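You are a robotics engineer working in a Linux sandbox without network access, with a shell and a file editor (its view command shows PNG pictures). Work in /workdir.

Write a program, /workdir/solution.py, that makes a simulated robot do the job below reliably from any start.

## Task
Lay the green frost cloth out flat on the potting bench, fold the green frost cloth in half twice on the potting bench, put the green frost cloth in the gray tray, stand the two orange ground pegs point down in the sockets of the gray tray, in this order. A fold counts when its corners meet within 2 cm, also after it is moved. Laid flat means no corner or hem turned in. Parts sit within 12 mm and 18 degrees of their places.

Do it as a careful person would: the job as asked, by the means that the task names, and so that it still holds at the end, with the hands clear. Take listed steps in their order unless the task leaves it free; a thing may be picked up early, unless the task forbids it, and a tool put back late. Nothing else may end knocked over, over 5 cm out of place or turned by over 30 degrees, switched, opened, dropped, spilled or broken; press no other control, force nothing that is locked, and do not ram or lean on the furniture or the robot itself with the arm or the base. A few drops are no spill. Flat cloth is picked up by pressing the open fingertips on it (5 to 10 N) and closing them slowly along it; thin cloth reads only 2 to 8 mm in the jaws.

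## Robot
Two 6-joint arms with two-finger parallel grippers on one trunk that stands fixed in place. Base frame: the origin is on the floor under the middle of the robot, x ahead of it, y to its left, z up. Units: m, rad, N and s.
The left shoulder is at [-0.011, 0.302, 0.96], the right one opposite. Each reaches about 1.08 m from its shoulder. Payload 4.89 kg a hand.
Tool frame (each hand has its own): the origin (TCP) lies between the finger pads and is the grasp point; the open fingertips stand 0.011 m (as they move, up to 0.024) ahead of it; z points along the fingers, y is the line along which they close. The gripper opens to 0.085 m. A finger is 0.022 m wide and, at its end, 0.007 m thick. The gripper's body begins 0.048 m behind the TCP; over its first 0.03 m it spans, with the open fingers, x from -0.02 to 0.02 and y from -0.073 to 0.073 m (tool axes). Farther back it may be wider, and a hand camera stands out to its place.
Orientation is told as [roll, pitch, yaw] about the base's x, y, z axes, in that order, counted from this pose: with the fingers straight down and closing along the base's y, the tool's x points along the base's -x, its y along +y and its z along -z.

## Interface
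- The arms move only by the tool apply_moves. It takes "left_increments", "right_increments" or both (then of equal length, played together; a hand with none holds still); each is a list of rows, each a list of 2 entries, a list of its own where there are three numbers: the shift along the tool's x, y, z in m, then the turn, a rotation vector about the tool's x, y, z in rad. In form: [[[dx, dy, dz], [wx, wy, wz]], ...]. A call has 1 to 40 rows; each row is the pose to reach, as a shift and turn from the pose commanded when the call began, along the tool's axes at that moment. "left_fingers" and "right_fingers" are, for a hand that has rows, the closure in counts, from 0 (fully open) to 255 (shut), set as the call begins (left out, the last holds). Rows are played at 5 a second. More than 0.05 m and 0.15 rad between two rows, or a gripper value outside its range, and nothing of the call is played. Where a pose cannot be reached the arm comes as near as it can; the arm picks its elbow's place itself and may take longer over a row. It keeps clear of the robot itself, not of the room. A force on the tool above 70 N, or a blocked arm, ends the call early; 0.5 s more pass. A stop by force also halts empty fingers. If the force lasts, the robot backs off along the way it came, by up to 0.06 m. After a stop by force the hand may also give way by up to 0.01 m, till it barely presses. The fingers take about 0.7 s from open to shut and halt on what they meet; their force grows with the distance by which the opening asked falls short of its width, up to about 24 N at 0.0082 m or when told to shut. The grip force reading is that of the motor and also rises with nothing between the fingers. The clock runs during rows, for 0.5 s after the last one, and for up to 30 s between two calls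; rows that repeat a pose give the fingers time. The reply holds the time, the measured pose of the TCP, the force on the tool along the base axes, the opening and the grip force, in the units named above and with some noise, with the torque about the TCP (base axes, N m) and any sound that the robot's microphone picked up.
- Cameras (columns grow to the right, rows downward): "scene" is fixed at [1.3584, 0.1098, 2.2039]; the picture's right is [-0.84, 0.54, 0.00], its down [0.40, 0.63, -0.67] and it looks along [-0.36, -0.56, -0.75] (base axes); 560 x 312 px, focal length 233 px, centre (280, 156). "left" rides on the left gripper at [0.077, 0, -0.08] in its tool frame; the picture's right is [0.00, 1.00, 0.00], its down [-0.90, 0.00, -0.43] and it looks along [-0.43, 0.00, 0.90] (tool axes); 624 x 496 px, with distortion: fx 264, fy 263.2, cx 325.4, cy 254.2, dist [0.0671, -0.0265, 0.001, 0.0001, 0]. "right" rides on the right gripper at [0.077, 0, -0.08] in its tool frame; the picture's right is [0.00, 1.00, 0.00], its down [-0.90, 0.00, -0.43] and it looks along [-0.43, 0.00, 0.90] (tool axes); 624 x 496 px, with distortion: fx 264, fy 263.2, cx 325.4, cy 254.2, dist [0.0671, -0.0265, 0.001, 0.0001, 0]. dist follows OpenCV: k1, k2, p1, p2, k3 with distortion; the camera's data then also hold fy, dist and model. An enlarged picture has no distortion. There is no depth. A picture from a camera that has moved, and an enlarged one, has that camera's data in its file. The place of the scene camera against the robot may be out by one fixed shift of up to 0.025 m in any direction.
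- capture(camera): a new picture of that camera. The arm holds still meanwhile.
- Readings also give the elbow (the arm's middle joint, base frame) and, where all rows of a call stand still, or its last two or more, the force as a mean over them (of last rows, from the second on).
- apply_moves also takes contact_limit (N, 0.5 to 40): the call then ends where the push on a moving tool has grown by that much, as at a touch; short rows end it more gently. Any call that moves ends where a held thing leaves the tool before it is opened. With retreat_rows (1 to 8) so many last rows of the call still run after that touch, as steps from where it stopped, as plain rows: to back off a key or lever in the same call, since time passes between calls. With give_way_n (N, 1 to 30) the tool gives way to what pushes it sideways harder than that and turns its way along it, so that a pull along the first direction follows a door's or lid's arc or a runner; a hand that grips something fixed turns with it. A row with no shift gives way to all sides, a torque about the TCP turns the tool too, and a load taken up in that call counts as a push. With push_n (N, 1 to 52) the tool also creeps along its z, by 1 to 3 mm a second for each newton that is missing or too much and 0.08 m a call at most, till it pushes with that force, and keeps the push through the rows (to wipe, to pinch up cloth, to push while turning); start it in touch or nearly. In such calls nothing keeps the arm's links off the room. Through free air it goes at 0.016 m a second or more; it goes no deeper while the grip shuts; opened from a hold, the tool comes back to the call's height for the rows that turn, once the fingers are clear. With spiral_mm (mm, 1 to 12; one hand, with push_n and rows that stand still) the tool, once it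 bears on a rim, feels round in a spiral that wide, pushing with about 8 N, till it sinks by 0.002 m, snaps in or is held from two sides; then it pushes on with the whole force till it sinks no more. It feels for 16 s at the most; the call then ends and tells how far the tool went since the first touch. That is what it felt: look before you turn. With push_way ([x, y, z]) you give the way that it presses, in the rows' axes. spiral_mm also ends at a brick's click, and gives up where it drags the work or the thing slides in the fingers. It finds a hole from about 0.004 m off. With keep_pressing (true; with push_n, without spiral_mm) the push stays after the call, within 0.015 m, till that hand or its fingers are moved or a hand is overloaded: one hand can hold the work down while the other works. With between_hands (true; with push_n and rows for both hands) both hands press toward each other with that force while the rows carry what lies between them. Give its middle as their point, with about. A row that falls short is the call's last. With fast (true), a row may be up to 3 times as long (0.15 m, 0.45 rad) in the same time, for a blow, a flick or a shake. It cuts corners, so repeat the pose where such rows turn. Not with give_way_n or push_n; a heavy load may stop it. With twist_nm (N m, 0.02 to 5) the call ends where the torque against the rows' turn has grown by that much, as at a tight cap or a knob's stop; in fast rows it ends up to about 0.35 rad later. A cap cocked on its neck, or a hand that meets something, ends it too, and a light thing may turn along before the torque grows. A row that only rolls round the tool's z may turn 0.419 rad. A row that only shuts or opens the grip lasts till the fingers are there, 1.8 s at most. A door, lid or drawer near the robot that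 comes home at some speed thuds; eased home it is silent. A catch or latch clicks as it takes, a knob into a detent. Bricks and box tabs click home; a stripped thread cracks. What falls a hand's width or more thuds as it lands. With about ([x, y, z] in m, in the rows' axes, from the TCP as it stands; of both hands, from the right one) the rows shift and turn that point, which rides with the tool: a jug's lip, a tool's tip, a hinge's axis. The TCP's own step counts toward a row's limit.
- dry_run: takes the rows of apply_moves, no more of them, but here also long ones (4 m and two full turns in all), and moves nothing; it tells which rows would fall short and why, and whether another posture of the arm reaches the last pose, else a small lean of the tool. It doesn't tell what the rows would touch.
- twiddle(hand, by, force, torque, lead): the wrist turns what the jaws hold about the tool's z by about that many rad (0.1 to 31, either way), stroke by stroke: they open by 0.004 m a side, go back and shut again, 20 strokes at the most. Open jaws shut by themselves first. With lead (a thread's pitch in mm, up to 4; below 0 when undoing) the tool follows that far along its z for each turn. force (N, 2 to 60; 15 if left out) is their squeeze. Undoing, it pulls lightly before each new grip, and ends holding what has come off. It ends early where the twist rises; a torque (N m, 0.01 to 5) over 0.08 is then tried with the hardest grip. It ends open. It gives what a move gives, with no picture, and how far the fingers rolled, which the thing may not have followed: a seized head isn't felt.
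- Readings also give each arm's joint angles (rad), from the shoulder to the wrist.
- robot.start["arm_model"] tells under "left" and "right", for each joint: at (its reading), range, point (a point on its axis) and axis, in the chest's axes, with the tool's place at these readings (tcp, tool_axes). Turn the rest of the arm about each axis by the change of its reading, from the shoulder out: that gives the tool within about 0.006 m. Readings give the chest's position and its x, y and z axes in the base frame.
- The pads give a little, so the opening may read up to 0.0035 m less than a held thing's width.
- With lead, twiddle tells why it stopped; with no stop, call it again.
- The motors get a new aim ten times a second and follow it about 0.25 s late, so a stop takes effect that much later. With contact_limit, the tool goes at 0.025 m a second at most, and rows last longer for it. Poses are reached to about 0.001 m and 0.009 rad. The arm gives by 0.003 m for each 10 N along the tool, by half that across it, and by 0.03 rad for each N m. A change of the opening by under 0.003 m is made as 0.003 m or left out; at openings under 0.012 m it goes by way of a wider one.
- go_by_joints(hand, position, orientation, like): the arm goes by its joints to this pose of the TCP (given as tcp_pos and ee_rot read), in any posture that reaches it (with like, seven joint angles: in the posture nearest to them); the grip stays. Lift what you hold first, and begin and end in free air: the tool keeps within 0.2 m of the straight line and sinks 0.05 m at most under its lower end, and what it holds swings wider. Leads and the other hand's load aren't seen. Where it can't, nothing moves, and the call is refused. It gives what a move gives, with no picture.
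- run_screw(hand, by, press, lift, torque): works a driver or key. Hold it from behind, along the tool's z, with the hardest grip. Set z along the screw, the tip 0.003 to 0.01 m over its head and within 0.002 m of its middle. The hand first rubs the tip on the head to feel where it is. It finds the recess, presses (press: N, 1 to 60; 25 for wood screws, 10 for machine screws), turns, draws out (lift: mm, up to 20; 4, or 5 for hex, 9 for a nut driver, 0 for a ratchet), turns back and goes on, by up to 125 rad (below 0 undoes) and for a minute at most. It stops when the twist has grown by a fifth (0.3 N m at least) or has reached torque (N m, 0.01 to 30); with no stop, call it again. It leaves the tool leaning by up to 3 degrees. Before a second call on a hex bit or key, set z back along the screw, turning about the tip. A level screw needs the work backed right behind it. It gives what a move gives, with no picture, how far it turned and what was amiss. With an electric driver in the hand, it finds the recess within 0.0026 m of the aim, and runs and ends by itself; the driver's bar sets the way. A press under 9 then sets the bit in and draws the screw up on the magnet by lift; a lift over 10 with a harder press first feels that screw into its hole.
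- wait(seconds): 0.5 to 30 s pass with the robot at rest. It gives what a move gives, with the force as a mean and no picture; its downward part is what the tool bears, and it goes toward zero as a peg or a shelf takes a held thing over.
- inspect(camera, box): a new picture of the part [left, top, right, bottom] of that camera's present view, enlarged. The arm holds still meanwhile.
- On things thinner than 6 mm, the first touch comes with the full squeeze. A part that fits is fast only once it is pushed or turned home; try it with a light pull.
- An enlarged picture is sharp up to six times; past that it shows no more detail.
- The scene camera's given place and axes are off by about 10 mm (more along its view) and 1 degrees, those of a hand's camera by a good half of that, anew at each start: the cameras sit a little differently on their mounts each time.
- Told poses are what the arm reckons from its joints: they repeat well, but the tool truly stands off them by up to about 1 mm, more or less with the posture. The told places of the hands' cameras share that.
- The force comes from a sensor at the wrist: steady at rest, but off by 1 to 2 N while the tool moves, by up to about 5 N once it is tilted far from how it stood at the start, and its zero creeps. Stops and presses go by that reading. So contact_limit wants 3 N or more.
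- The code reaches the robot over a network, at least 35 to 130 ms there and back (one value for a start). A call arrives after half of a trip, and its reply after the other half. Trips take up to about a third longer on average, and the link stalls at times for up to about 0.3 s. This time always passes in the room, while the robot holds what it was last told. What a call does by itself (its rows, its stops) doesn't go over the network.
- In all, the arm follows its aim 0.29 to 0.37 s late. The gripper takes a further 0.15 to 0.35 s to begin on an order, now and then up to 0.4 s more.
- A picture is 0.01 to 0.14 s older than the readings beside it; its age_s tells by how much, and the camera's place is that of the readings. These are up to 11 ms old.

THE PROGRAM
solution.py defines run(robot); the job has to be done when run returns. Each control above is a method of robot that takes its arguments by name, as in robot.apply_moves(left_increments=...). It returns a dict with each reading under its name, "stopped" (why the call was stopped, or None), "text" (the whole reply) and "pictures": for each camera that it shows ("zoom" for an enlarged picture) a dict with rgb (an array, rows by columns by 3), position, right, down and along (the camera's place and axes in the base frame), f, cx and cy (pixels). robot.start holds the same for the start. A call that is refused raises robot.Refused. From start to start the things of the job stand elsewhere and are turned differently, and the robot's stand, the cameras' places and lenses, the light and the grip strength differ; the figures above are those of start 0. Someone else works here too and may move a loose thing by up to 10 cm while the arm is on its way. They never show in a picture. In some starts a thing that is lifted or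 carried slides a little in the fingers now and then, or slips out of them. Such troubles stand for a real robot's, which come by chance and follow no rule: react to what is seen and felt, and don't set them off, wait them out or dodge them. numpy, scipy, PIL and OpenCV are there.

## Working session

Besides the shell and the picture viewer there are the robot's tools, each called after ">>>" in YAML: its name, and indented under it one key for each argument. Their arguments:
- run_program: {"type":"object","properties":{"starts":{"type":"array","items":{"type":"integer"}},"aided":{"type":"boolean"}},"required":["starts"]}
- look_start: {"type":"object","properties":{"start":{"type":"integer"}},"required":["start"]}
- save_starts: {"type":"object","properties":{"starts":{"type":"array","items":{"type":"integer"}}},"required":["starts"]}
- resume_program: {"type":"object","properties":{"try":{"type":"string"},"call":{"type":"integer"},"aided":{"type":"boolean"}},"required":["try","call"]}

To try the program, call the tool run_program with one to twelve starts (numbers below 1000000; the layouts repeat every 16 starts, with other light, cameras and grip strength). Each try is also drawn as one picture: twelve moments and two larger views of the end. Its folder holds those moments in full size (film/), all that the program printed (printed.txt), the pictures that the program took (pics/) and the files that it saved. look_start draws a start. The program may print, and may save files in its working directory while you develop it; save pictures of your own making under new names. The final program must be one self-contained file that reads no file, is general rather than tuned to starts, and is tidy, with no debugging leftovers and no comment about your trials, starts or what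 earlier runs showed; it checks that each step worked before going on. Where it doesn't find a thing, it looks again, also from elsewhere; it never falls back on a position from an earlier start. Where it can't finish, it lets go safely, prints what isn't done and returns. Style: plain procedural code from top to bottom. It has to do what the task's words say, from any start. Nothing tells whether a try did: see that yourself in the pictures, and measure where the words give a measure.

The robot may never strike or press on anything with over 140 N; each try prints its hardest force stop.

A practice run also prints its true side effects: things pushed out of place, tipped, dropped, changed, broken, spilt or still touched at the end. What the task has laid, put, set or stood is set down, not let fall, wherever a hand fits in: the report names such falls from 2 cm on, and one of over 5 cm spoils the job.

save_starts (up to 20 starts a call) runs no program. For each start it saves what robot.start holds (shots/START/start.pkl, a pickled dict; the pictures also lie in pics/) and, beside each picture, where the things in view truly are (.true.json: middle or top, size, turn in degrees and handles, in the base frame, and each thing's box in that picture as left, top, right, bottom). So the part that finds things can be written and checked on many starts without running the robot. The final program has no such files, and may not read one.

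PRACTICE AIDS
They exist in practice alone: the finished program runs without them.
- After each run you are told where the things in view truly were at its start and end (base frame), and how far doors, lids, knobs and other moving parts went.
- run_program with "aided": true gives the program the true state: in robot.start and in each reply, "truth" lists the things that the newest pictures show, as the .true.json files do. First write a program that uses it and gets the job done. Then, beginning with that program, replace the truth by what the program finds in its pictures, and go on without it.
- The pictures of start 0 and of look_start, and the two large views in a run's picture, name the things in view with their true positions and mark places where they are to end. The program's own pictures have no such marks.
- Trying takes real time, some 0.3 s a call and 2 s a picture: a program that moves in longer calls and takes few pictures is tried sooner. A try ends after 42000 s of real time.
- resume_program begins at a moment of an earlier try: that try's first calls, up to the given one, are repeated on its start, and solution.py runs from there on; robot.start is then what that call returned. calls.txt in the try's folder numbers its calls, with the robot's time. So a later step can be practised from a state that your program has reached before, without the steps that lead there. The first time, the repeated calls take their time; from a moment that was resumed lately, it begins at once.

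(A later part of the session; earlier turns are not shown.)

```bash
cd /workdir; cat dev/core.py
```

```text
from types import SimpleNamespace

import cv2
import numpy as np
from scipy.ndimage import gaussian_filter1d, maximum_filter1d
from scipy.optimize import least_squares
from scipy.spatial.distance import cdist
from scipy.spatial.transform import Rotation

HANDS = ("left", "right")
DOWN = np.diag([-1.0, 1.0, -1.0])
SHORT, LONG = 0.374, 0.453
EDGE, HEM, FAR, SIDE = -0.264, -0.056, 0.138, -0.195
RIGHTWARD, DRAG = np.array([0.0, -1.0]), np.array([0.914, -0.407])
PLUMB = np.pi / 2
TIP, SWIFT = 0.024, 0.1
SLANT = 0.9
BOTTLE = np.array([(0.056, -0.78, height) for height in (0.05, 0.1, 0.15, 0.2)])
RIM = 0.063
SOCKET = (-0.157, 0.06)
FINGERS_ROW = 318
APART = {"left": 0.25, "right": 0.55}
S = SimpleNamespace(slant=0.0)


class Unfinished(Exception):
    """A step could not be done."""


# ---------------------------------------------------------------- geometry

def unit(v):
    return np.asarray(v, float) / np.linalg.norm(v)


def heading(v):
    return np.arctan2(v[1], v[0])


def along(angle):
    return np.array([np.cos(angle), np.sin(angle)])


def wrap(angle):
    return (angle + np.pi) % (2 * np.pi) - np.pi


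def cross(a, b):
    return a[..., 0] * b[..., 1] - a[..., 1] * b[..., 0]


def to_bench(point):
    return S.axes.T @ (np.asarray(point) - S.origin)


def set_frame(origin, yaw):
    """Work in the frame with this origin and yaw from now on."""
    S.origin, S.axes = np.array(origin, float), Rotation.from_euler("z", yaw).as_matrix()
    S.shoulder = {h: to_bench(np.add(S.robot.start["chest position"], S.robot.start["arm_model"][h]["point"][0]))
                  for h in HANDS}
    S.aim, S.told = {}, {}
    for hand in HANDS:
        take_bearings(hand, 0.0)


def take_bearings(hand, yaw_near):
    """Make the pose that a hand has the one that it is meant to have."""
    place, axes = S.told[hand] = tool(hand)
    roll, pitch, yaw = Rotation.from_matrix(axes @ DOWN).as_euler("xyz")
    S.aim[hand] = np.array([*place, yaw_near + wrap(yaw - yaw_near), -pitch, roll])


def tool(hand):
    axes = Rotation.from_euler("xyz", S.now[hand + "_ee_rot"]).as_matrix() @ DOWN
    return to_bench(S.now[hand + "_tcp_pos"]), S.axes.T @ axes


def attitude(yaw=0.0, tilt=0.0, roll=0.0):
    return Rotation.from_euler("xyz", [roll, -tilt, yaw]).as_matrix() @ DOWN


def leaning(yaw, tilt, roll, swing):
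    """An attitude's angles after the wrist has swung toward a level direction by as much as that is long."""
    axes = Rotation.from_rotvec([-swing[1], swing[0], 0]).as_matrix() @ attitude(yaw, tilt, roll)
    roll, pitch, turned = Rotation.from_matrix(axes @ DOWN).as_euler("xyz")
    return yaw + wrap(turned - yaw), -pitch, roll


def arm_span(hand, place, axes):
    """How far upper arm and forearm must stretch for a tool pose, and the arm's bearing."""
    wrist = place - 0.242 * axes[:, 2] - S.shoulder[hand]
    offset = -0.134 if hand == "left" else 0.134
    bearing = heading(wrist) - np.arcsin(np.clip(offset / np.hypot(*wrist[:2]), -1, 1))
    side = np.array([*along(bearing + np.pi / 2), 0])
    return np.linalg.norm(wrist - offset * side - 0.1 * unit(np.cross(axes[:, 2], side))), bearing


def bearing_to(hand, spot):
    return arm_span(hand, np.array([*spot[:2], 0.0]), DOWN)[1]


def skeleton(hand, place, axes):
    """Points along the middle of an arm's links for a tool pose."""
    span, bearing = arm_span(hand, place, axes)
    side = np.array([*along(bearing + np.pi / 2), 0])
    base, offset, centre = S.shoulder[hand], (-0.134 if hand == "left" else 0.134) * side, place - 0.242 * axes[:, 2]
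    wrist = centre - 0.1 * unit(np.cross(axes[:, 2], side))
    way, run = unit(wrist - offset - base), min(0.425, (span ** 2 + 0.425 ** 2 - 0.392 ** 2) / (2 * span))
    elbow = base + run * way + np.sqrt(0.425 ** 2 - run ** 2) * np.cross(way, side)
    joints = [base, base + offset, elbow + offset, elbow, wrist - offset, wrist, centre, place + axes @ [0.03, 0, -0.07]]
    return np.concatenate([np.linspace(a, b, 10) for a, b in zip(joints, joints[1:])])


def strain(hand, place, axes):
    """By how much a tool pose is too far out, too near the arm's base or too near the bottle, and where to lean."""
    links, (span, bearing) = skeleton(hand, place, axes), arm_span(hand, place, axes)
    outward = np.array([*along(bearing), (place - links[0])[2]])
    cramped = max(0.18 - cdist(links[60:], links[:20]).min(), 0.2 - np.hypot(*(links[60] - links[0])[:2]), 0.161 - span)
    return max((span - 0.805, outward), (cramped, (links[0] - place) * [1, 1, 0]),
               (0.105 - cdist(links[30:], BOTTLE).min(), np.array([0, -1, 0])), key=lambda pair: pair[0])


def reaching(hand, pose, most=1.6):
    """The tool's place and axes for a pose, leaning about the fingertips as far as the arm demands."""
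    axes, options = attitude(*pose[3:]), []
    tips = pose[:3] + TIP * axes[:, 2]
    for _ in np.arange(0, most, 0.03):
        place = tips - TIP * axes[:, 2]
        excess, way = strain(hand, place, axes)
        options.append((excess, place, axes))
        if excess < 0:
            break
        axes = Rotation.from_rotvec(0.03 * unit(np.cross(axes[:, 2], way))).as_matrix() @ axes
    return min(options, key=lambda option: option[0])[1:]


def clearance(poses):
    """The least distance between the two arms' links, with the hands at these poses or else where they are."""
    return cdist(*(skeleton(h, *reaching(h, np.array(poses.get(h, S.aim[h]), float))) for h in HANDS)).min()


def within_reach(hand, pose):
    """Whether a hand can take a pose just as it is given."""
    return strain(hand, np.array(pose[:3]), attitude(*pose[3:]))[0] < 0 and abs(pose[3] - bearing_to(hand, pose)) < 2.8


def farthest(hand, y, z, lean):
    """How far over the bench a hand gets along a line, leaning by no more than so much."""
    for x in np.arange(0.2, EDGE, -0.01):
        if strain(hand, *reaching(hand, np.array([x, y, z + TIP, 0, 0, 0]), lean))[0] < 0:
            break
    return x


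# ------------------------------------------------------------------ motion

def act(name, **args):
    reply = getattr(S.robot, name)(**args)
    if "left_tcp_pos" in reply:
        S.now = reply
    return reply


def between(hand, start, end, share):
    """A pose part of the way from one to another, passing wide of the arm's base."""
    pose, base = start + share * (end - start), S.shoulder[hand][:2]
    radius = max(np.linalg.norm(pose[:2] - base), min(0.3, *(np.linalg.norm(p[:2] - base) for p in (start, end))))
    return np.array([*(base + radius * unit(pose[:2] - base)), *pose[2:]])


def move(step=0.045, fingers=None, settle=0, pressed=False, options=None, returning=False, **ways):
    """Lead hands through poses (x, y, z, yaw, tilt, roll); what is None or left out stays. True if undisturbed."""
    pace, origin = max(1.0, step / 0.045), {h: [tuple(S.aim[h])] for h in ways}
    rows = {h: [S.told[h] if pressed else tool(h)] for h in ways}
    for leg in zip(*ways.values()):
        ends = {h: np.array([old if new is None else new for old, new in zip(S.aim[h], [*pose] + [None] * 6)])
                for h, pose in zip(ways, leg)}
        count = max(max(np.linalg.norm((ends[h] - S.aim[h])[:3]) / step,
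                        np.linalg.norm((ends[h] - S.aim[h])[3:]) / (0.13 * pace)) for h in ways)
        for share in [*np.linspace(0, 1, int(count) + 2)[1:], 1.0][:None if pace > 1 and count > 0.1 else -1]:
            poses = {h: reaching(h, between(h, S.aim[h], ends[h], share)) for h in ways}
            gaps = {h: (place - rows[h][-1][0], Rotation.from_matrix(rows[h][-1][1].T @ axes).as_rotvec())
                    for h, (place, axes) in poses.items()}
            parts = 1 + int(max(max(np.linalg.norm(shift) / 0.048, np.linalg.norm(turn) / 0.14)
                                for shift, turn in gaps.values()) / pace)
            for hand, (shift, turn) in gaps.items():
                for _ in range(parts):
                    place, axes = rows[hand][-1]
                    rows[hand].append((place + shift / parts, axes @ Rotation.from_rotvec(turn / parts).as_matrix()))
        S.aim.update(ends)
    rows = {h: way + way[-1:] * settle for h, way in rows.items()}
    for first in range(0, len(next(iter(rows.values()))) - 1, 39):
        args = dict(options or {}, fast=True) if pace > 1 else dict(options or {})
        for hand, way in rows.items():
            place, axes = way[first]
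            args[hand + "_increments"] = [[(axes.T @ (p - place)).tolist(),
                                           Rotation.from_matrix(axes.T @ a).as_rotvec().tolist()]
                                          for p, a in way[first + 1:first + 40]]
            S.told[hand] = way[:first + 40][-1]
            if fingers is not None:
                args[hand + "_fingers"] = fingers
        reply = act("apply_moves", **args)
        if reply["stopped"] or max(np.linalg.norm(tool(h)[0] - S.told[h][0]) for h in ways) > 0.012:
            for hand in ways:
                take_bearings(hand, S.aim[hand][3])
            if "other arm" in reply["text"] and not returning:
                move(returning=True, **origin)
            return False
    return True


def can_go(hand, *poses):
    """Whether the robot says that a hand gets through these poses just as they are given."""
    place, axes = tool(hand)
    rows = [[(axes.T @ (pose[:3] - place)).tolist(), Rotation.from_matrix(axes.T @ attitude(*pose[3:])).as_rotvec().tolist()]
            for pose in np.array(poses)]
    return "short" not in S.robot.dry_run(**{hand + "_increments": rows})["text"]


def other(hand):
    return HANDS[hand == "left"]


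def parked(hand):
    """A pose for an idle hand, out of the other's way."""
    x, y = S.shoulder[hand][:2]
    spot = (max(x + 0.15, -0.45), min(y + 0.42, 0.67)) if hand == "left" else (max(x + 0.32, -0.25), -0.8)
    return (*spot, 0.36, 0.0, 0.0, 0.0)


def lift(hand, height):
    """The waypoint straight above a hand that is at least so high."""
    return None, None, max(S.aim[hand][2], height)


def park(hand):
    if np.linalg.norm(S.aim[hand] - parked(hand)) > 0.01:
        move(**{hand: [lift(hand, 0.2), parked(hand)]}, step=SWIFT, fingers=0)


def grip(hands, fingers, rows=2, **options):
    args = {}
    for hand in hands:
        args[hand + "_increments"] = [[[0, 0, 0], [0, 0, 0]]] * rows
        args[hand + "_fingers"] = fingers
    act("apply_moves", **args, **options)


def counts(opening):
    return int(round(255 * (1 - opening / 0.0853)))


# ------------------------------------------------------------------ seeing

def camera(picture, fix):
    """Place and axes of the camera in the working frame, with its mount's error taken out."""
    axes = S.axes.T @ np.array([picture["right"], picture["down"], picture["along"]]).T
    return to_bench(picture["position"]) + axes @ fix[:3], axes @ Rotation.from_rotvec(fix[3:]).as_matrix()


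def project(picture, fix, points):
    place, axes = camera(picture, fix)
    seen = (points - place) @ axes
    x, y = (np.clip(seen[..., i] / np.maximum(seen[..., 2], 1e-3), -1.5, 1.5) for i in (0, 1))
    k1, k2, p1, p2, k3 = picture.get("dist", np.zeros(5))
    r = x * x + y * y
    radial = 1 + k1 * r + k2 * r ** 2 + k3 * r ** 3
    x, y = x * radial + 2 * p1 * x * y + p2 * (r + 2 * x * x), y * radial + p1 * (r + 2 * y * y) + 2 * p2 * x * y
    return np.stack([picture["cx"] + picture["f"] * x, picture["cy"] + picture.get("fy", picture["f"]) * y], -1)


def top_view(picture, fix, middle, half, height, cell):
    """The picture drawn onto a level square (columns along x, rows along y), and which cells it shows."""
    ticks = np.arange(-half, half, cell)
    x, y = np.meshgrid(middle[0] + ticks, middle[1] + ticks)
    pixels = project(picture, fix, np.dstack([x, y, np.full_like(x, height)])).astype(np.float32)
    rgb = cv2.remap(np.ascontiguousarray(picture["rgb"]), pixels, None, cv2.INTER_CUBIC)
    shown = (pixels > 1).all(-1) & (pixels < np.array(picture["rgb"].shape[1::-1]) - 2).all(-1)
    return SimpleNamespace(rgb=rgb, shown=shown, pixels=pixels, corner=np.array(middle[:2]) - half, cell=cell, x=x, y=y)


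def logs_of(view):
    return np.log(cv2.GaussianBlur(view.rgb.astype(np.float32), (0, 0), 1.0) + 6).transpose(2, 0, 1)


def green_of(view):
    """Cells that are greener than the bench round them, in light or shade."""
    red, green, blue = logs_of(view)
    tint = green - (red + blue) / 2
    ground = np.median(np.append(tint[view.shown & (tint < 0.12)], 0.02))
    mask = ((tint > ground + 0.075) & (green > red - 0.05) & view.shown).astype(np.uint8)
    return cv2.morphologyEx(cv2.medianBlur(mask, 3), cv2.MORPH_CLOSE, np.ones((3, 3)))


def outline_of(view, mask):
    """The largest patch's border, counterclockwise, a point every millimetre; None without one."""
    borders = cv2.findContours(mask, cv2.RETR_EXTERNAL, cv2.CHAIN_APPROX_NONE)[0]
    border = max(borders, key=cv2.contourArea, default=None)
    if border is None or cv2.contourArea(border) * view.cell ** 2 < 0.0004:
        return None
    line = gaussian_filter1d(border[:, 0] * view.cell + view.corner, 1.0, axis=0, mode="wrap")
    line = line if cross(line, np.roll(line, -1, 0)).sum() > 0 else line[::-1]
    length = np.concatenate([[0], np.cumsum(np.linalg.norm(np.diff(line, axis=0), axis=1))])
    return np.stack([np.interp(np.arange(0, length[-1], 0.001), length, line[:, i]) for i in (0, 1)], 1)


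def straight_run(line):
    """How many millimetres of a line run straight from its start."""
    for length in range(10, min(len(line) // 2, 600), 5):
        if np.abs(cross(line[:length] - line[0], unit(line[length] - line[0]))).max() > 0.0012 + 0.000025 * length:
            break
    return length


def corners_of(line):
    """The outline's points that may be corners of the cloth, with their inward direction and a merit."""
    back, ahead = line - np.roll(line, 16, 0), np.roll(line, -16, 0) - line
    turn = np.arctan2(cross(back, ahead), (back * ahead).sum(1))
    found = []
    for index in np.flatnonzero((turn > 0.9) & (turn == maximum_filter1d(turn, 25, mode="wrap"))):
        onward = np.roll(line, -index, 0)
        sides = onward[4:], onward[::-1][3:]
        a, b = (unit(side[12:20].mean(0) - side[:8].mean(0)) for side in sides)
        angle = np.arctan2(cross(a, b), a @ b)
        if not 0.3 < angle < 2.4:
            continue
        tip = sides[0][:20].mean(0) + a * cross(sides[1][:20].mean(0) - sides[0][:20].mean(0), b) / cross(a, b)
        blunt = np.linalg.norm(line - tip, axis=1).min() * np.tan(angle / 2)
        runs = [straight_run(side) / 1000 for side in sides]
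        merit = -abs(angle - 1.55) / 0.25 - max(0, blunt - 0.0012) / 0.001 + np.log(min(*runs, 0.08) / 0.02)
        found.append(SimpleNamespace(place=tip if blunt < 0.003 and angle > 1.1 else line[index], inward=unit(a + b),
                                     index=index, angle=angle, blunt=blunt, runs=runs, merit=merit))
    return found


def orange_of(view):
    red, green, blue = logs_of(view)
< truncated lines 338-381 >
...left - right) - 2 * SOCKET[1]) < 0.006:
                across = unit(left - right)
                ahead = np.array([across[1], -across[0]])
                middle = (left + right) / 2 - SOCKET[0] * ahead
                walls = middle + np.array([np.outer(np.linspace(-0.13, 0.0, 30), ahead) + side * 0.122 * across
                                           for side in (1, -1)])
                rim = np.tanh(np.ptp([at(walls + shift * across) for shift in np.linspace(-0.004, 0.004, 7)], axis=0) / 0.3)
                merit = min(left_merit, right_merit) + rim.mean(1).min()
                if merit > best[0]:
                    best = merit, SimpleNamespace(middle=middle, yaw=heading(ahead), sockets=[left, right], merit=merit)
    return best[1]


def landmarks(picture):
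    """Distinct spots on the bench in a picture: their rays in the camera's axes, looks and bearings."""
    place, axes = camera(picture, np.zeros(6))
    view = top_view(picture, np.zeros(6), place, 1.3 * place[2], 0.0, place[2] / 300)
    usable = (cv2.erode(view.shown.astype(np.uint8), np.ones((9, 9))) > 0) & (view.pixels[..., 1] < FINGERS_ROW)
    usable &= (view.x > EDGE) & (view.x < 0.2) & (view.y > -0.75)
    keys, looks = cv2.SIFT_create(2000, contrastThreshold=0.006).detectAndCompute(
        cv2.cvtColor(view.rgb, cv2.COLOR_RGB2GRAY), usable.astype(np.uint8))
    spots = np.array([[*((np.array(k.pt) - 0.25) * view.cell + view.corner), 0] for k in keys]).reshape(-1, 3)
    return SimpleNamespace(spots=spots, rays=(spots - place) @ axes, looks=looks, angles=np.radians([k.angle for k in keys]))


def mount_error(pictures):
    """The camera's shift and turn on its mount that make the pictures agree, and how many spots bear it out."""
    marks, pairs = [landmarks(p) for p in pictures], []
    for i, a in enumerate(marks):
        for j, b in enumerate(marks[:i]):
            if min(len(a.spots), len(b.spots)) > 1:
                same = np.array([(m.queryIdx, m.trainIdx) for m, n in cv2.BFMatcher().knnMatch(a.looks, b.looks, k=2)
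                                 if m.distance < 0.8 * n.distance], int).reshape(-1, 2).T
                same = same[:, (np.linalg.norm(a.spots[same[0]] - b.spots[same[1]], axis=1) < 0.04)
                            & (np.cos(a.angles[same[0]] - b.angles[same[1]]) > 0.9)]
                pairs.append(((i, a.rays[same[0]]), (j, b.rays[same[1]])))

    def misses(fix):
        cameras, gaps = [camera(p, fix) for p in pictures], [0.05 * fix]
        for pair in pairs:
            ends = []
            for index, rays in pair:
                place, rays = cameras[index][0], rays @ cameras[index][1].T
                ends.append(place[:2] - rays[:, :2] * place[2] / rays[:, 2:])
            gaps.append((ends[0] - ends[1]).ravel())
        return np.concatenate(gaps)

    fix = np.zeros(6)
    for scale in (0.01, 0.003, 0.001, 0.0005):
        fix = least_squares(misses, fix, loss="cauchy", f_scale=scale, x_scale=0.01).x
    return fix, (np.abs(misses(fix)[6:]).reshape(-1, 2).max(1) < 0.001).sum()


def snap(hand):
    return act("capture", camera=hand)["pictures"][hand]


def lens_now(hand):
    """The data of a hand's camera as it stands."""
    place, axes = tool(hand)
    return dict(S.lens[hand], position=S.origin + S.axes @ (place + axes @ S.mount[hand][0]),
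                **dict(zip(("right", "down", "along"), (S.axes @ axes @ S.mount[hand][1]).T)))


def enlarged(hand, middle, half, height, lowest):
    """A sharp picture of a level square, from where the hand stands."""
    lens = lens_now(hand)
    pixels = project(lens, S.fix[hand], np.array([[middle[0] + a, middle[1] + b, height]
                                                  for a in (-half, 0, half) for b in (-half, 0, half)]))
    low, high = np.maximum(pixels.min(0), 0), np.minimum(pixels.max(0), [lens["rgb"].shape[1], lowest])
    return act("inspect", camera=hand, box=[int(v) for v in (*low, *high)])["pictures"]["zoom"]


def zoom(hand, middle, half, height=0.002, cell=0.001, lowest=FINGERS_ROW):
    return top_view(enlarged(hand, middle, half, height, lowest), S.fix[hand], middle, half, height, cell)


def eye_pose(hand, eye, *angles):
    """The pose that puts the hand's camera at a place."""
    return (*(np.array(eye) - attitude(*angles) @ S.mount[hand][0]), *angles, *[0] * (3 - len(angles)))


# ------------------------------------------------------------------ survey

def wake(robot):
    S.robot, S.now = robot, robot.start
    set_frame((0, 0, 0.8), 0.0)
    S.lens = {h: robot.start["pictures"][h] for h in HANDS}
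    S.fix = {h: np.zeros(6) for h in HANDS}
    S.mount = {}
    for hand in HANDS:
        (place, axes), (eye, eye_axes) = tool(hand), camera(S.lens[hand], S.fix[hand])
        S.mount[hand] = axes.T @ (eye - place), axes.T @ eye_axes


def find_kit():
    """Take the bench's frame roughly from the two pegs, seen from high above."""
    for ahead, aside, yaw in ((0.5, 0.0, 0.0), (0.6, 0.15, 0.3), (0.42, -0.15, -0.3), (0.65, -0.1, 0.0)):
        move(left=[(ahead, aside + 0.25, 0.47, yaw)], right=[(ahead, aside - 0.3, 0.47, yaw)], fingers=0, settle=1)
        for hand in HANDS:
            pegs = pegs_in(top_view(snap(hand), S.fix[hand], (0.6, 0.0), 0.8, 0.022, 0.002))
            for a in pegs:
                for b in pegs:
                    gap = b.place - a.place
                    if 0.1 < np.linalg.norm(gap) < 0.18 and a.way @ b.way < -0.9 and cross(a.place, gap) > 0:
                        yaw = heading(gap) - np.pi / 2
                        set_frame((*((a.place + b.place) / 2 + 0.227 * along(yaw)), S.origin[2]), yaw)
                        return
    raise Unfinished("the pegs and the tray were not found")


def survey():
    """Measure the bench's height, the cameras' mounts and the tray, whose middle becomes the frame's origin."""
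    find_kit()
    move(left=[(-0.21, 0.2, 0.3, 0.0), (None, None, 0.055)], right=[(-0.05, -0.45, 0.4, 0.0), ()], fingers=255)
    if move(left=[(None, None, -0.02)], step=0.01, options={"contact_limit": 4}):
        raise Unfinished("the bench was not felt")
    S.origin[2] += tool("left")[0][2] - TIP
    S.aim["left"][2] = TIP
    move(left=[(None, None, 0.25)])
    eyes = {"left": (-0.2, 0.06, 0.32), "right": (-0.1, -0.45, 0.32)}
    pictures = {h: [] for h in HANDS}
    for angles in ((1.0, -0.2, 0.0), (0.0, -0.2, 0.4), (0.0, -0.2, -0.4), (-0.9, -0.2, 0.0), (0.0, 0.1, 0.0)):
        move(**{h: [eye_pose(h, eyes[h], *angles)] for h in HANDS}, fingers=0, settle=2)
        for hand in HANDS:
            pictures[hand].append(snap(hand))
    for hand in HANDS:
        S.fix[hand], support = mount_error(pictures[hand])
        note('fix', hand, (S.fix[hand] * 1000).round(1), support)
    tray = find_tray()
    set_frame(S.origin + S.axes @ [*tray.middle, 0], heading(S.axes[:, 0]) + tray.yaw)


def feel_edge():
    """Where the bench's front face is, by a touch with the side of the shut fingertips."""
    park("right")
    move(left=[lift("left", 0.15), (EDGE - 0.035, SIDE - 0.04, 0.1, 0.0, 0.0, 0.0), (None, None, TIP - 0.012)], fingers=255)
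    if move(left=[(EDGE + 0.02,)], step=0.004, options={"contact_limit": 4}):
        raise Unfinished("the bench's edge was not felt")
    brink = tips_of("left")[0] + 0.011
    note('brink', round(brink, 4), S.now['left_force'])
    move(left=[(brink - 0.02,), lift("left", 0.15)])
    return brink


def find_tray():
    for x, y, z, yaw in ((-0.2, 0.0, 0.32, 0.0), (-0.17, 0.06, 0.36, 0.4), (-0.25, -0.05, 0.42, -0.3)):
        move(left=[eye_pose("left", (x, y, z), yaw, 0.0)], fingers=0, settle=1)
        tray = tray_in(zoom("left", (-0.1, 0.0), 0.2, RIM, 0.0007))
        if tray:
            return tray
    raise Unfinished("the tray was not found")


# ------------------------------------------------------------------- cloth

def overview():
    """The cloth's outline, seen by the right hand from above the free part of the bench."""
    for y, height, half in ((-0.45, 0.52, 0.36), (-0.35, 0.6, 0.5), (-0.55, 0.58, 0.5)):
        for x in np.arange(max(-0.12, S.shoulder["right"][0] + 0.45), -0.5, -0.02):
            pose = eye_pose("right", (x, y, height), 0.0, np.arctan2(np.array([-0.3, 0.22]) - x, height).mean() - 0.18)
            if within_reach("right", pose):
                break
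        move(right=[lift("right", 0.15), pose], step=SWIFT, fingers=0, settle=1)
        view = zoom("right", (-0.04, y - 0.02), half)
        line = outline_of(view, green_of(view) * ((view.x < -0.01) | (view.y > -0.725)) * (view.x < 0.25))
        shown('over', view, line)
        if line is not None:
            return line
    raise Unfinished("the cloth was not found")


def roomy(spot, yaw, tilt, level):
    """Whether the hand and its camera stay clear of the bench, the kit and the things beyond the free part."""
    tips, axes = np.array([*spot, level]), attitude(yaw, tilt)
    x, y, z = tips + axes @ [0.1, 0, -0.104]
    body = tips + np.array([(a, b, -c) for a in (-0.03, 0.03) for b in (-0.06, 0.06) for c in (0.075, 0.1, 0.13)]) @ axes.T
    in_tray = (np.abs(body) < (0.15, 0.13, RIM + 0.008)).all(1).any() and not level
    return z > (0.1 if y > -0.16 else 0.06) and not (in_tray or x > -0.04 and y < -0.7 or x > 0.15 and y > -0.25)


def pinch_attitude(hand, spots, closing, yaw_near=None, level=0.0):
    """Yaw and tilt, with level fingertips, that reach some spots and close as nearly as may be along a direction."""
    bearing, options = bearing_to(hand, spots[0]), []
    for half_turn in (0, np.pi):
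        for skew in np.arange(-8, 9) / 10:
            yaw = bearing + wrap(heading(closing) - np.pi / 2 + half_turn + skew - bearing)
            for tilt in np.arange(-8, 4) / 10:
                cost = 2 * abs(skew) + abs(tilt) + 0.15 * abs(yaw - (bearing if yaw_near is None else yaw_near))
                options.append((cost, yaw, tilt))
    for _, yaw, tilt in sorted(options):
        if (roomy(spots[0], yaw, tilt, level)
                and all(within_reach(hand, tips_at(spot, z, yaw, tilt)) for spot in spots for z in (0.0, 0.03))
                and all(clearance({hand: tips_at(spots[0], z, yaw, tilt)}) > 0.175 for z in (0.0, 0.1))):
            return yaw, tilt
    return None


def tips_at(spot, height, yaw, tilt, roll=0.0):
    """The pose that has the shut fingertips at a height over a spot."""
    return (*(np.array([*spot, height]) - TIP * attitude(yaw, tilt, roll)[:, 2]), yaw, tilt, roll)


def tips_of(hand):
    place, axes = tool(hand)
    return place + TIP * axes[:, 2]


def holds(hand):
    return 0.0008 < S.now[hand + "_opening"] < 0.02


def rise(hand, heights, **options):
    """Go straight up by these heights, counted from the commanded pose."""
    up = tool(hand)[1][2]
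    act("apply_moves", **{hand + "_increments": [[(up * h).tolist(), [0, 0, 0]] for h in heights]}, **options)
    S.aim[hand][:3] = tool(hand)[0]


def ahead_at(opening):
    """How far the fingertips stand ahead of the TCP."""
    return TIP - 0.057 + np.sqrt(0.057 ** 2 - (opening / 2 - 0.0063) ** 2)


def standing(spot, height, opening, yaw, tilt, roll):
    """The pose that has the point between the fingertips over a spot and their lowest edge at a height."""
    axes = attitude(yaw, tilt, roll)
    drop = 0.011 * abs(axes[2, 0]) + (opening / 2 + 0.007) * abs(axes[2, 1])
    return (*(np.array([*spot, height + drop]) - ahead_at(opening) * axes[:, 2]), yaw, tilt, roll)


def astride(hold, opening, height, step):
    """The pose with the inner finger on the cloth at the hold's depth and the outer one lower by a step."""
    roll = hold.side * np.clip(step / (opening + 0.007), -0.16, 0.16)
    return standing(hold.place + (hold.depth - opening / 2) * hold.inward, height, opening, hold.yaw, hold.tilt, roll)


def wrench(hand):
    return np.array([S.now[hand + "_force"], S.now[hand + "_ft_torque"]]) @ S.axes


def finger_loads(hand, hold, zero):
    """What the inner fingertip bears, and what the outer one."""
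    opening, (force, torque) = S.now[hand + "_opening"], wrench(hand) - zero
    torque = torque - np.cross(ahead_at(opening) * tool(hand)[1][:, 2], force)
    surplus = torque @ np.cross([*hold.inward, 0], [0, 0, 1]) / (opening / 2 + 0.0035)
    return (force[2] + surplus) / 2, (force[2] - surplus) / 2


def hold_at(hand, place, inward, layers, depth, yaw_near=None, level=0.0):
    """How a hand may gather so many layers at a place on the cloth's edge; None if it cannot."""
    stance = pinch_attitude(hand, [place + share * depth * inward for share in (0.45, 1.0)], inward, yaw_near, level)
    return stance and SimpleNamespace(place=np.array(place[:2]), inward=inward, layers=layers, depth=depth, yaw=stance[0],
                                      tilt=stance[1], side=np.sign(along(stance[0] + np.pi / 2) @ inward))


def gather(hand, hold):
    """Press both fingertips evenly astride the cloth's edge and sweep it up against the inner one; tells the opening."""
    wide, step, height = hold.depth + 0.008, 0.0008 * hold.layers, -0.005; D.f = []
    move(**{hand: [lift(hand, 0.1), astride(hold, wide, 0.08, step), astride(hold, wide, 0.02, step)]}, fingers=counts(wide), settle=3)
    zero = wrench(hand)
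    move(**{hand: [astride(hold, wide, height, step)]}, step=0.012, settle=3)
    for opening in (wide, *np.arange(wide, 0.014, -0.008), 0.0):
        inner, outer = finger_loads(hand, hold, zero); D.f.append('%.0f/%.0f' % (inner, outer))
        step += np.clip((inner - outer) / 12000, -0.0008, 0.0008) * (S.now[hand + "_opening"] > 0.03)
        height += np.clip(inner + outer - 9, -5, 5) * 0.0003
        move(**{hand: [astride(hold, opening, height, step)]}, fingers=counts(opening), pressed=True, settle=3)
    move(**{hand: [astride(hold, 0.0, 0.012, step)]}, step=0.012, settle=1)
    note('   gather', hand, hold.depth, ' '.join(D.f), S.now[hand + "_opening"], inhand(hand))
    return S.now[hand + "_opening"]


def pinch(hand, hold, roll=0.07, level=0.0):
    """Press the open fingertips on the cloth, close them along it and lift a little; tells the opening.

    Near its base an arm is stiff, so there, as from a wide opening, the fingers close bit by bit.
    """
    spot, stance = hold.place + hold.depth * hold.inward, (hold.yaw, hold.tilt, roll * hold.side)
    wide = min(2 * hold.depth + 0.01, 0.062) if roll else 0.045
    move(**{hand: [lift(hand, level + 0.1)] + [tips_at(spot, level + z, *stance) for z in (0.08, 0.015)]}, fingers=counts(wide), settle=1)
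    move(**{hand: [tips_at(spot, -0.015, *stance)]}, step=0.01, options={"contact_limit": 4})
    rise(hand, [-0.002])
    if wide > 0.055 or np.linalg.norm(spot - S.shoulder[hand][:2]) < 0.55:
        for opening in np.linspace(wide, 0.012, 5)[1:]:
            grip([hand], counts(opening), rows=1)
    rise(hand, [0, 0.008, 0.016], **{hand + "_fingers": 255})
    note('   pinch', hand, hold.depth, S.now[hand + "_opening"], near(hand))
    return S.now[hand + "_opening"]
```

```bash
cd /workdir; sed -n 335,385p dev/core.py; cat dev/main.py dev/dbg.py dev/mk.sh dev/s.sh dev/v.sh
```

```text
def orange_of(view):
    red, green, blue = logs_of(view)
    return np.minimum(red - blue, 3 * (red - green)) * view.shown


def pegs_in(view):
    """The orange pegs lying in a view: the middle of each and the way its point shows."""
    orange, found = orange_of(view), []
    for level in (0.6, 0.52, 0.7, 0.45, 0.85, 0.39, 0.33, 0.27, 1.0, 0.22):
        labels = cv2.connectedComponents((orange > level).astype(np.uint8))[1]
        for label in np.flatnonzero(np.abs(np.bincount(labels.ravel()) * view.cell ** 2 - 0.0018) < 0.0009):
            cells = np.stack([view.x[labels == label], view.y[labels == label]], 1)
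            middle = cells.mean(0)
            way = np.linalg.svd(cells - middle, full_matrices=False)[2][0]
            run, side = (cells - middle) @ way, cross(way, cells - middle)
            place = middle + way * (run.max() + run.min()) / 2
            if (0.088 < np.ptp(run) < 0.115 and 0.02 < np.ptp(side) < 0.042
                    and all(np.linalg.norm(place - peg.place) > 0.02 for peg in found)):
                found.append(SimpleNamespace(place=place, way=way * np.sign(run.max() + run.min())))
    return found


def shade_of(view):
    """A function that gives the view's brightness, on a logarithmic scale, at places."""
    shade = np.log(cv2.cvtColor(view.rgb, cv2.COLOR_RGB2GRAY).astype(np.float32) + 10)
    shade = cv2.GaussianBlur(shade, (0, 0), 0.0006 / view.cell)
    return lambda points: cv2.remap(shade, ((points - view.corner) / view.cell).astype(np.float32), None,
                                    cv2.INTER_LINEAR, borderMode=cv2.BORDER_REPLICATE)


def rings_in(view):
    """Places that look like a socket's mouth in a view drawn at its height, with their merits, the best first."""
    at, grid = shade_of(view), np.dstack([view.x, view.y])
    rings = sum(np.tanh((at(grid + 0.012 * way) - at(grid + 0.0085 * way)) / 0.2)
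                for way in along(np.arange(16) * np.pi / 8).T) / 16 * view.shown
    rings = cv2.GaussianBlur(rings.astype(np.float32), (0, 0), 0.0007 / view.cell)
    peaks = (rings == cv2.dilate(rings, np.ones((15, 15)))) & (rings > 0.35)
    return sorted(zip(grid[peaks], rings[peaks]), key=lambda ring: -ring[1])[:25]


def tray_in(view):
    """The tray's middle, yaw and sockets in a view drawn at the height of its rim; None if it does not show."""
    at, rings, best = shade_of(view), rings_in(view), (0.9, None)
    for left, left_merit in rings:
        for right, right_merit in rings:
            if abs(np.linalg.norm(left - right) - 2 * SOCKET[1]) < 0.006:
                across = unit(left - right)
                ahead = np.array([across[1], -across[0]])
                middle = (left + right) / 2 - SOCKET[0] * ahead
                walls = middle + np.array([np.outer(np.linspace(-0.13, 0.0, 30), ahead) + side * 0.122 * across


def oblique(hand, p, sy, tag, z=0.005, h=0.2):
    move(**{hand: [lift(hand, 0.14), eye_pose(hand, (p[0] - 0.04, p[1] + sy * 0.12, h), 0.0, -0.1)]}, step=SWIFT, fingers=0, settle=1)
    v = zoom(hand, p[:2], 0.06, z, cell=0.0004); keep(tag, v.rgb.transpose(1, 0, 2)[::-1, ::-1].copy())
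    pickle.dump(dict(rgb=v.rgb, shown=v.shown, corner=v.corner, cell=v.cell, K=ks() if D.truth else None, eye=(p[0] - 0.04, p[1] + sy * 0.12, h)), open('%02d_%s.pkl' % (D.k, tag), 'wb'))


def boxed(tag, line):
    c = four_corners(line); b = np.array([k.tip for k in c])
    note(tag, 'box', str((b * 1000).round().astype(int).tolist()).replace(' ', ''), 'sides', (np.linalg.norm(b - np.roll(b, -1, 0), axis=1) * 1000).round(), 'gaps', [round(k.gap * 1000) for k in c], 'dent %.0f' % (dent_of(line) * 1000), 'area %.3f' % (area_of(line) / SHORT / LONG))
    return b


def run(robot):
    boot(robot); D.t0 = S.now['time']; D.cap = 620; S.brink = feel_edge()
    try:
        line = lay_flat()
        boxed('FLAT', line)
        note('RESULT', first_fold(line) and second_fold() and into_tray())
    except Unfinished as e:
        note('UNFINISHED', e)


# ---- development hooks
import os, re, time, pickle
T0 = time.time(); D = SimpleNamespace(k=0, truth=None)
N = int((re.findall(r'start(\d+)', os.getcwd()) or ['7'])[-1])
np.set_printoptions(suppress=True, linewidth=200)
def note(*a):
    with open('log.txt', 'a') as f: print('%5.0f' % S.now['time'], *a, file=f)
_act = act
def act(name, **args):
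    r = _act(name, **args)
    for x in r.get('truth') or []:
        if x['name'] == 'green frost cloth': D.truth = x
    if r.get('stopped') and 'as much as was asked' not in r['stopped']: note('  STOP', r['stopped'][:110])
    D.text = r.get('text', '')
    return r
_move = move
def move(*a, **k):
    ok = _move(*a, **k)
    if not ok and not S.now['stopped']: note('  SHORT', {h: (tool(h)[0].round(2), np.array(k[h][-1])) for h in HANDS if h in k}, [l for l in D.text.split('\n') if 'row' in l or 'reach' in l][:2])
    return ok
def ks():
    return np.array([to_bench(p) for p in D.truth['own_corners']])
def truth(tag=''):
    if D.truth: note(tag, 'open', D.truth['lies_open'], str((ks()*1000).round().astype(int).tolist()).replace(' ', ''))
def keep(tag, rgb):
    D.k += 1; cv2.imwrite('%02d_%s.jpg' % (D.k, tag), rgb[..., ::-1], [cv2.IMWRITE_JPEG_QUALITY, 90])
def shown(tag, view, line=None, marks=()):
    im = view.rgb.copy(); c = lambda p: tuple(((np.array(p[:2])-view.corner)/view.cell).round().astype(int))
    if D.truth:
        for i, q in enumerate(ks()): cv2.circle(im, c(q), 7, (255, 255, 0), 2)
    for q in marks: cv2.drawMarker(im, c(q), (255, 0, 0), cv2.MARKER_CROSS, 16, 2)
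    if tag.startswith('over'): im = im[40:-40, 20:-110]; truth(tag)
    keep(tag, im.transpose(1, 0, 2)[::-1, ::-1].copy())
def scene(tag, z=0.15, half=0.42):
    c = S.robot.start['pictures'].get('scene') or S.robot.capture(camera='scene')['pictures']['scene']
    d = S.origin + S.axes @ [-0.08, -0.42, z] - c['position']; Dz = d @ c['along']
    u = c['cx'] + c['f']*(d @ c['right'])/Dz; v = c['cy'] + c['f']*(d @ c['down'])/Dz; s = c['f']*half/Dz
    keep(tag, act('inspect', camera='scene', box=[int(max(0, u-1.1*s)), int(max(0, v-s)), int(min(560, u+1.1*s)), int(min(312, v+s))])['pictures']['zoom']['rgb']); truth(tag)
def boot(robot, fresh=False):
    """survey once per start number, cached for resumed runs"""
    f = '/workdir/dev/cal/%d.pkl' % N
    if os.path.exists(f) and not fresh:
        c = pickle.load(open(f, 'rb')); S.robot = robot; S.now = robot.start if 'left_tcp_pos' in robot.start else robot.wait(seconds=0.5)
        S.lens, S.fix, S.mount = c['lens'], c['fix'], c['mount']; set_frame(c['origin'], c['yaw'])
    else:
        if 'left' not in robot.start.get('pictures', {}):
            robot.start['pictures'] = {h: robot.capture(camera=h)['pictures'][h] for h in HANDS + ('scene',)}
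        wake(robot); survey(); cache()
def cache():
    note('frame', S.origin.round(4), np.degrees(heading(S.axes[:, 0])).round(2))
    os.makedirs('/workdir/dev/cal', exist_ok=True)
    pickle.dump(dict(lens=S.lens, fix=S.fix, mount=S.mount, origin=S.origin, yaw=heading(S.axes[:, 0])), open('/workdir/dev/cal/%d.pkl' % N, 'wb'))
def exp():
    n = int(open('/workdir/dev/exp.txt').read()); open('/workdir/dev/exp.txt', 'w').write(str(n+1)); return n
def tips(hand, i=None):
    act('inspect', camera=hand, box=[255, 265, 395, 376])
    K = ks() - tool(hand)[0]; near = np.argsort(np.linalg.norm(K, axis=1))[:2]
    note(hand, 'open', S.now[hand+'_opening'], {int(i): (K[i]*1000).round().astype(int).tolist() for i in near if np.linalg.norm(K[i]) < 0.08})
def scene2(tag, p, half):
    c = S.scenecam = getattr(S, 'scenecam', None) or S.robot.start['pictures'].get('scene') or S.robot.capture(camera='scene')['pictures']['scene']
    d = S.origin + S.axes @ p - c['position']; Dz = d @ c['along']
    u = c['cx'] + c['f']*(d @ c['right'])/Dz; v = c['cy'] + c['f']*(d @ c['down'])/Dz; s = c['f']*half/Dz
    keep(tag, act('inspect', camera='scene', box=[int(max(0, u-s)), int(max(0, v-s)), int(min(560, u+s)), int(min(312, v+s))])['pictures']['zoom']['rgb']); truth(tag)
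def near(hand):
    if not D.truth: return ''
    K = np.linalg.norm(ks() - tool(hand)[0], axis=1); return 'k%d %.0f' % (K.argmin(), K.min()*1000)
def pairs(tag):
    if not D.truth: return
    K = ks(); note(tag, 'K', str((K*1000).round().astype(int).tolist()).replace(' ', ''), 'd', (np.linalg.norm(K-np.roll(K, -1, 0), axis=1)*1000).round())
def look(hand, p, half=0.06, tag='z', h=0.17, z=0.002):
    move(**{hand: [lift(hand, 0.12), eye_pose(hand, (p[0], p[1], h), 0.0, -0.2)]}, fingers=0, settle=1)
    v = zoom(hand, p[:2], half, z, cell=half / 150); shown(tag, v); return v
def spread_of(tag):
    if not D.truth: return
    K = ks(); note(tag, 'K', str((K*1000).round().astype(int).tolist()).replace(' ', ''), 'max3 %.0f max2 %.0f' % (cdist(K, K).max()*1000, cdist(K[:, :2], K[:, :2]).max()*1000))
def inhand(hand):
    if not D.truth: return ''
    p, a = tool(hand); K = (ks() - tips_of(hand)) @ a * 1000
    return ' '.join('k%d(%.0f,%.0f,%.0f)' % (i, *k) for i, k in enumerate(K) if np.linalg.norm(k) < 70)
#!/bin/sh
cd /workdir; cat dev/core.py dev/dbg.py $(for x in "$@"; do echo dev/$x.py; done) > solution.py; python3 -m py_compile solution.py
#!/bin/sh
# s.sh RUN starts... : one-line story per start
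r=$1; shift; for s in "$@"; do echo "== $s"; grep -E "${P:-gather|pinch|span|STOP|slide|area|turn out|FLAT|F1|F2|tray|UNFIN|PEGS|SHORT|no stance}" /workdir/runs/${r}_start$s/log.txt | grep -vE "${X:-zzzz}" | sed -E 's/np.float64//g; s/array//g; s/ +/ /g; s/gather /g/; s/pinch //; s/ \[[-0-9, ]*\] 0\./ 0./; s/STOP stopped in row [0-9]+ //; s/the held thing left.*/lost/; s/the force on the tool.*/FORCE/; s/left/L/g; s/right/R/g; s/0\.00/./g; s/span (0\.[0-9]+).*/SPAN \1/; s/slide .*/slide/; s/turn out .*/plough/; s/, /,/g; s/ 0\.0[0-9]+ / /; s/area 0/A/; s/box [^ ]* //; s/SHORT.*row [0-9]+: (.{25}).*/SHORT \1/' | cut -c1-${W:-110} | tr -d '\n' | sed -E 's/ ([0-9]+) ([A-Za-z(])/;\1 \2/g'; echo; done
#!/bin/sh
# v.sh RUNGLOB pattern cols height : equal-height montage
cd /workdir; python3 - "$@" <<'P'
import sys, glob, re, os, cv2, numpy as np
run, pat, cols, H = sys.argv[1], sys.argv[2], int(sys.argv[3]), int(sys.argv[4])
ds = sorted(glob.glob('runs/%s_start*' % run), key=lambda d: (d[:8], int(re.search(r'start(\d+)', d).group(1))))
if len(sys.argv) > 5: ds = [d for d in ds if re.search(r'start(\d+)', d).group(1) in sys.argv[5].split(',')]
rows = []
for d in ds:
    ims = []
    for f in sorted(glob.glob(d+'/*.jpg')):
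        if re.search(pat, os.path.basename(f)):
            im = cv2.imread(f); im = cv2.resize(im, (im.shape[1]*H//im.shape[0], H), interpolation=cv2.INTER_AREA)
            cv2.putText(im, d[5:8]+'/'+f.split('_start')[1][:-4], (3, 13), 0, 0.42, (0, 255, 255), 1); ims.append(im)
    rows.append(ims)
if cols < 0: rows = [sum(rows, [])]; cols = -cols
rows = [np.hstack(r[i:i+cols]) for r in rows for i in range(0, len(r), cols)]
W = max(r.shape[1] for r in rows)
out = np.vstack([np.pad(r, ((0, 0), (0, W-r.shape[1]), (0, 0))) for r in rows]); cv2.imwrite('dev/m.png', out); print(out.shape)
P
```

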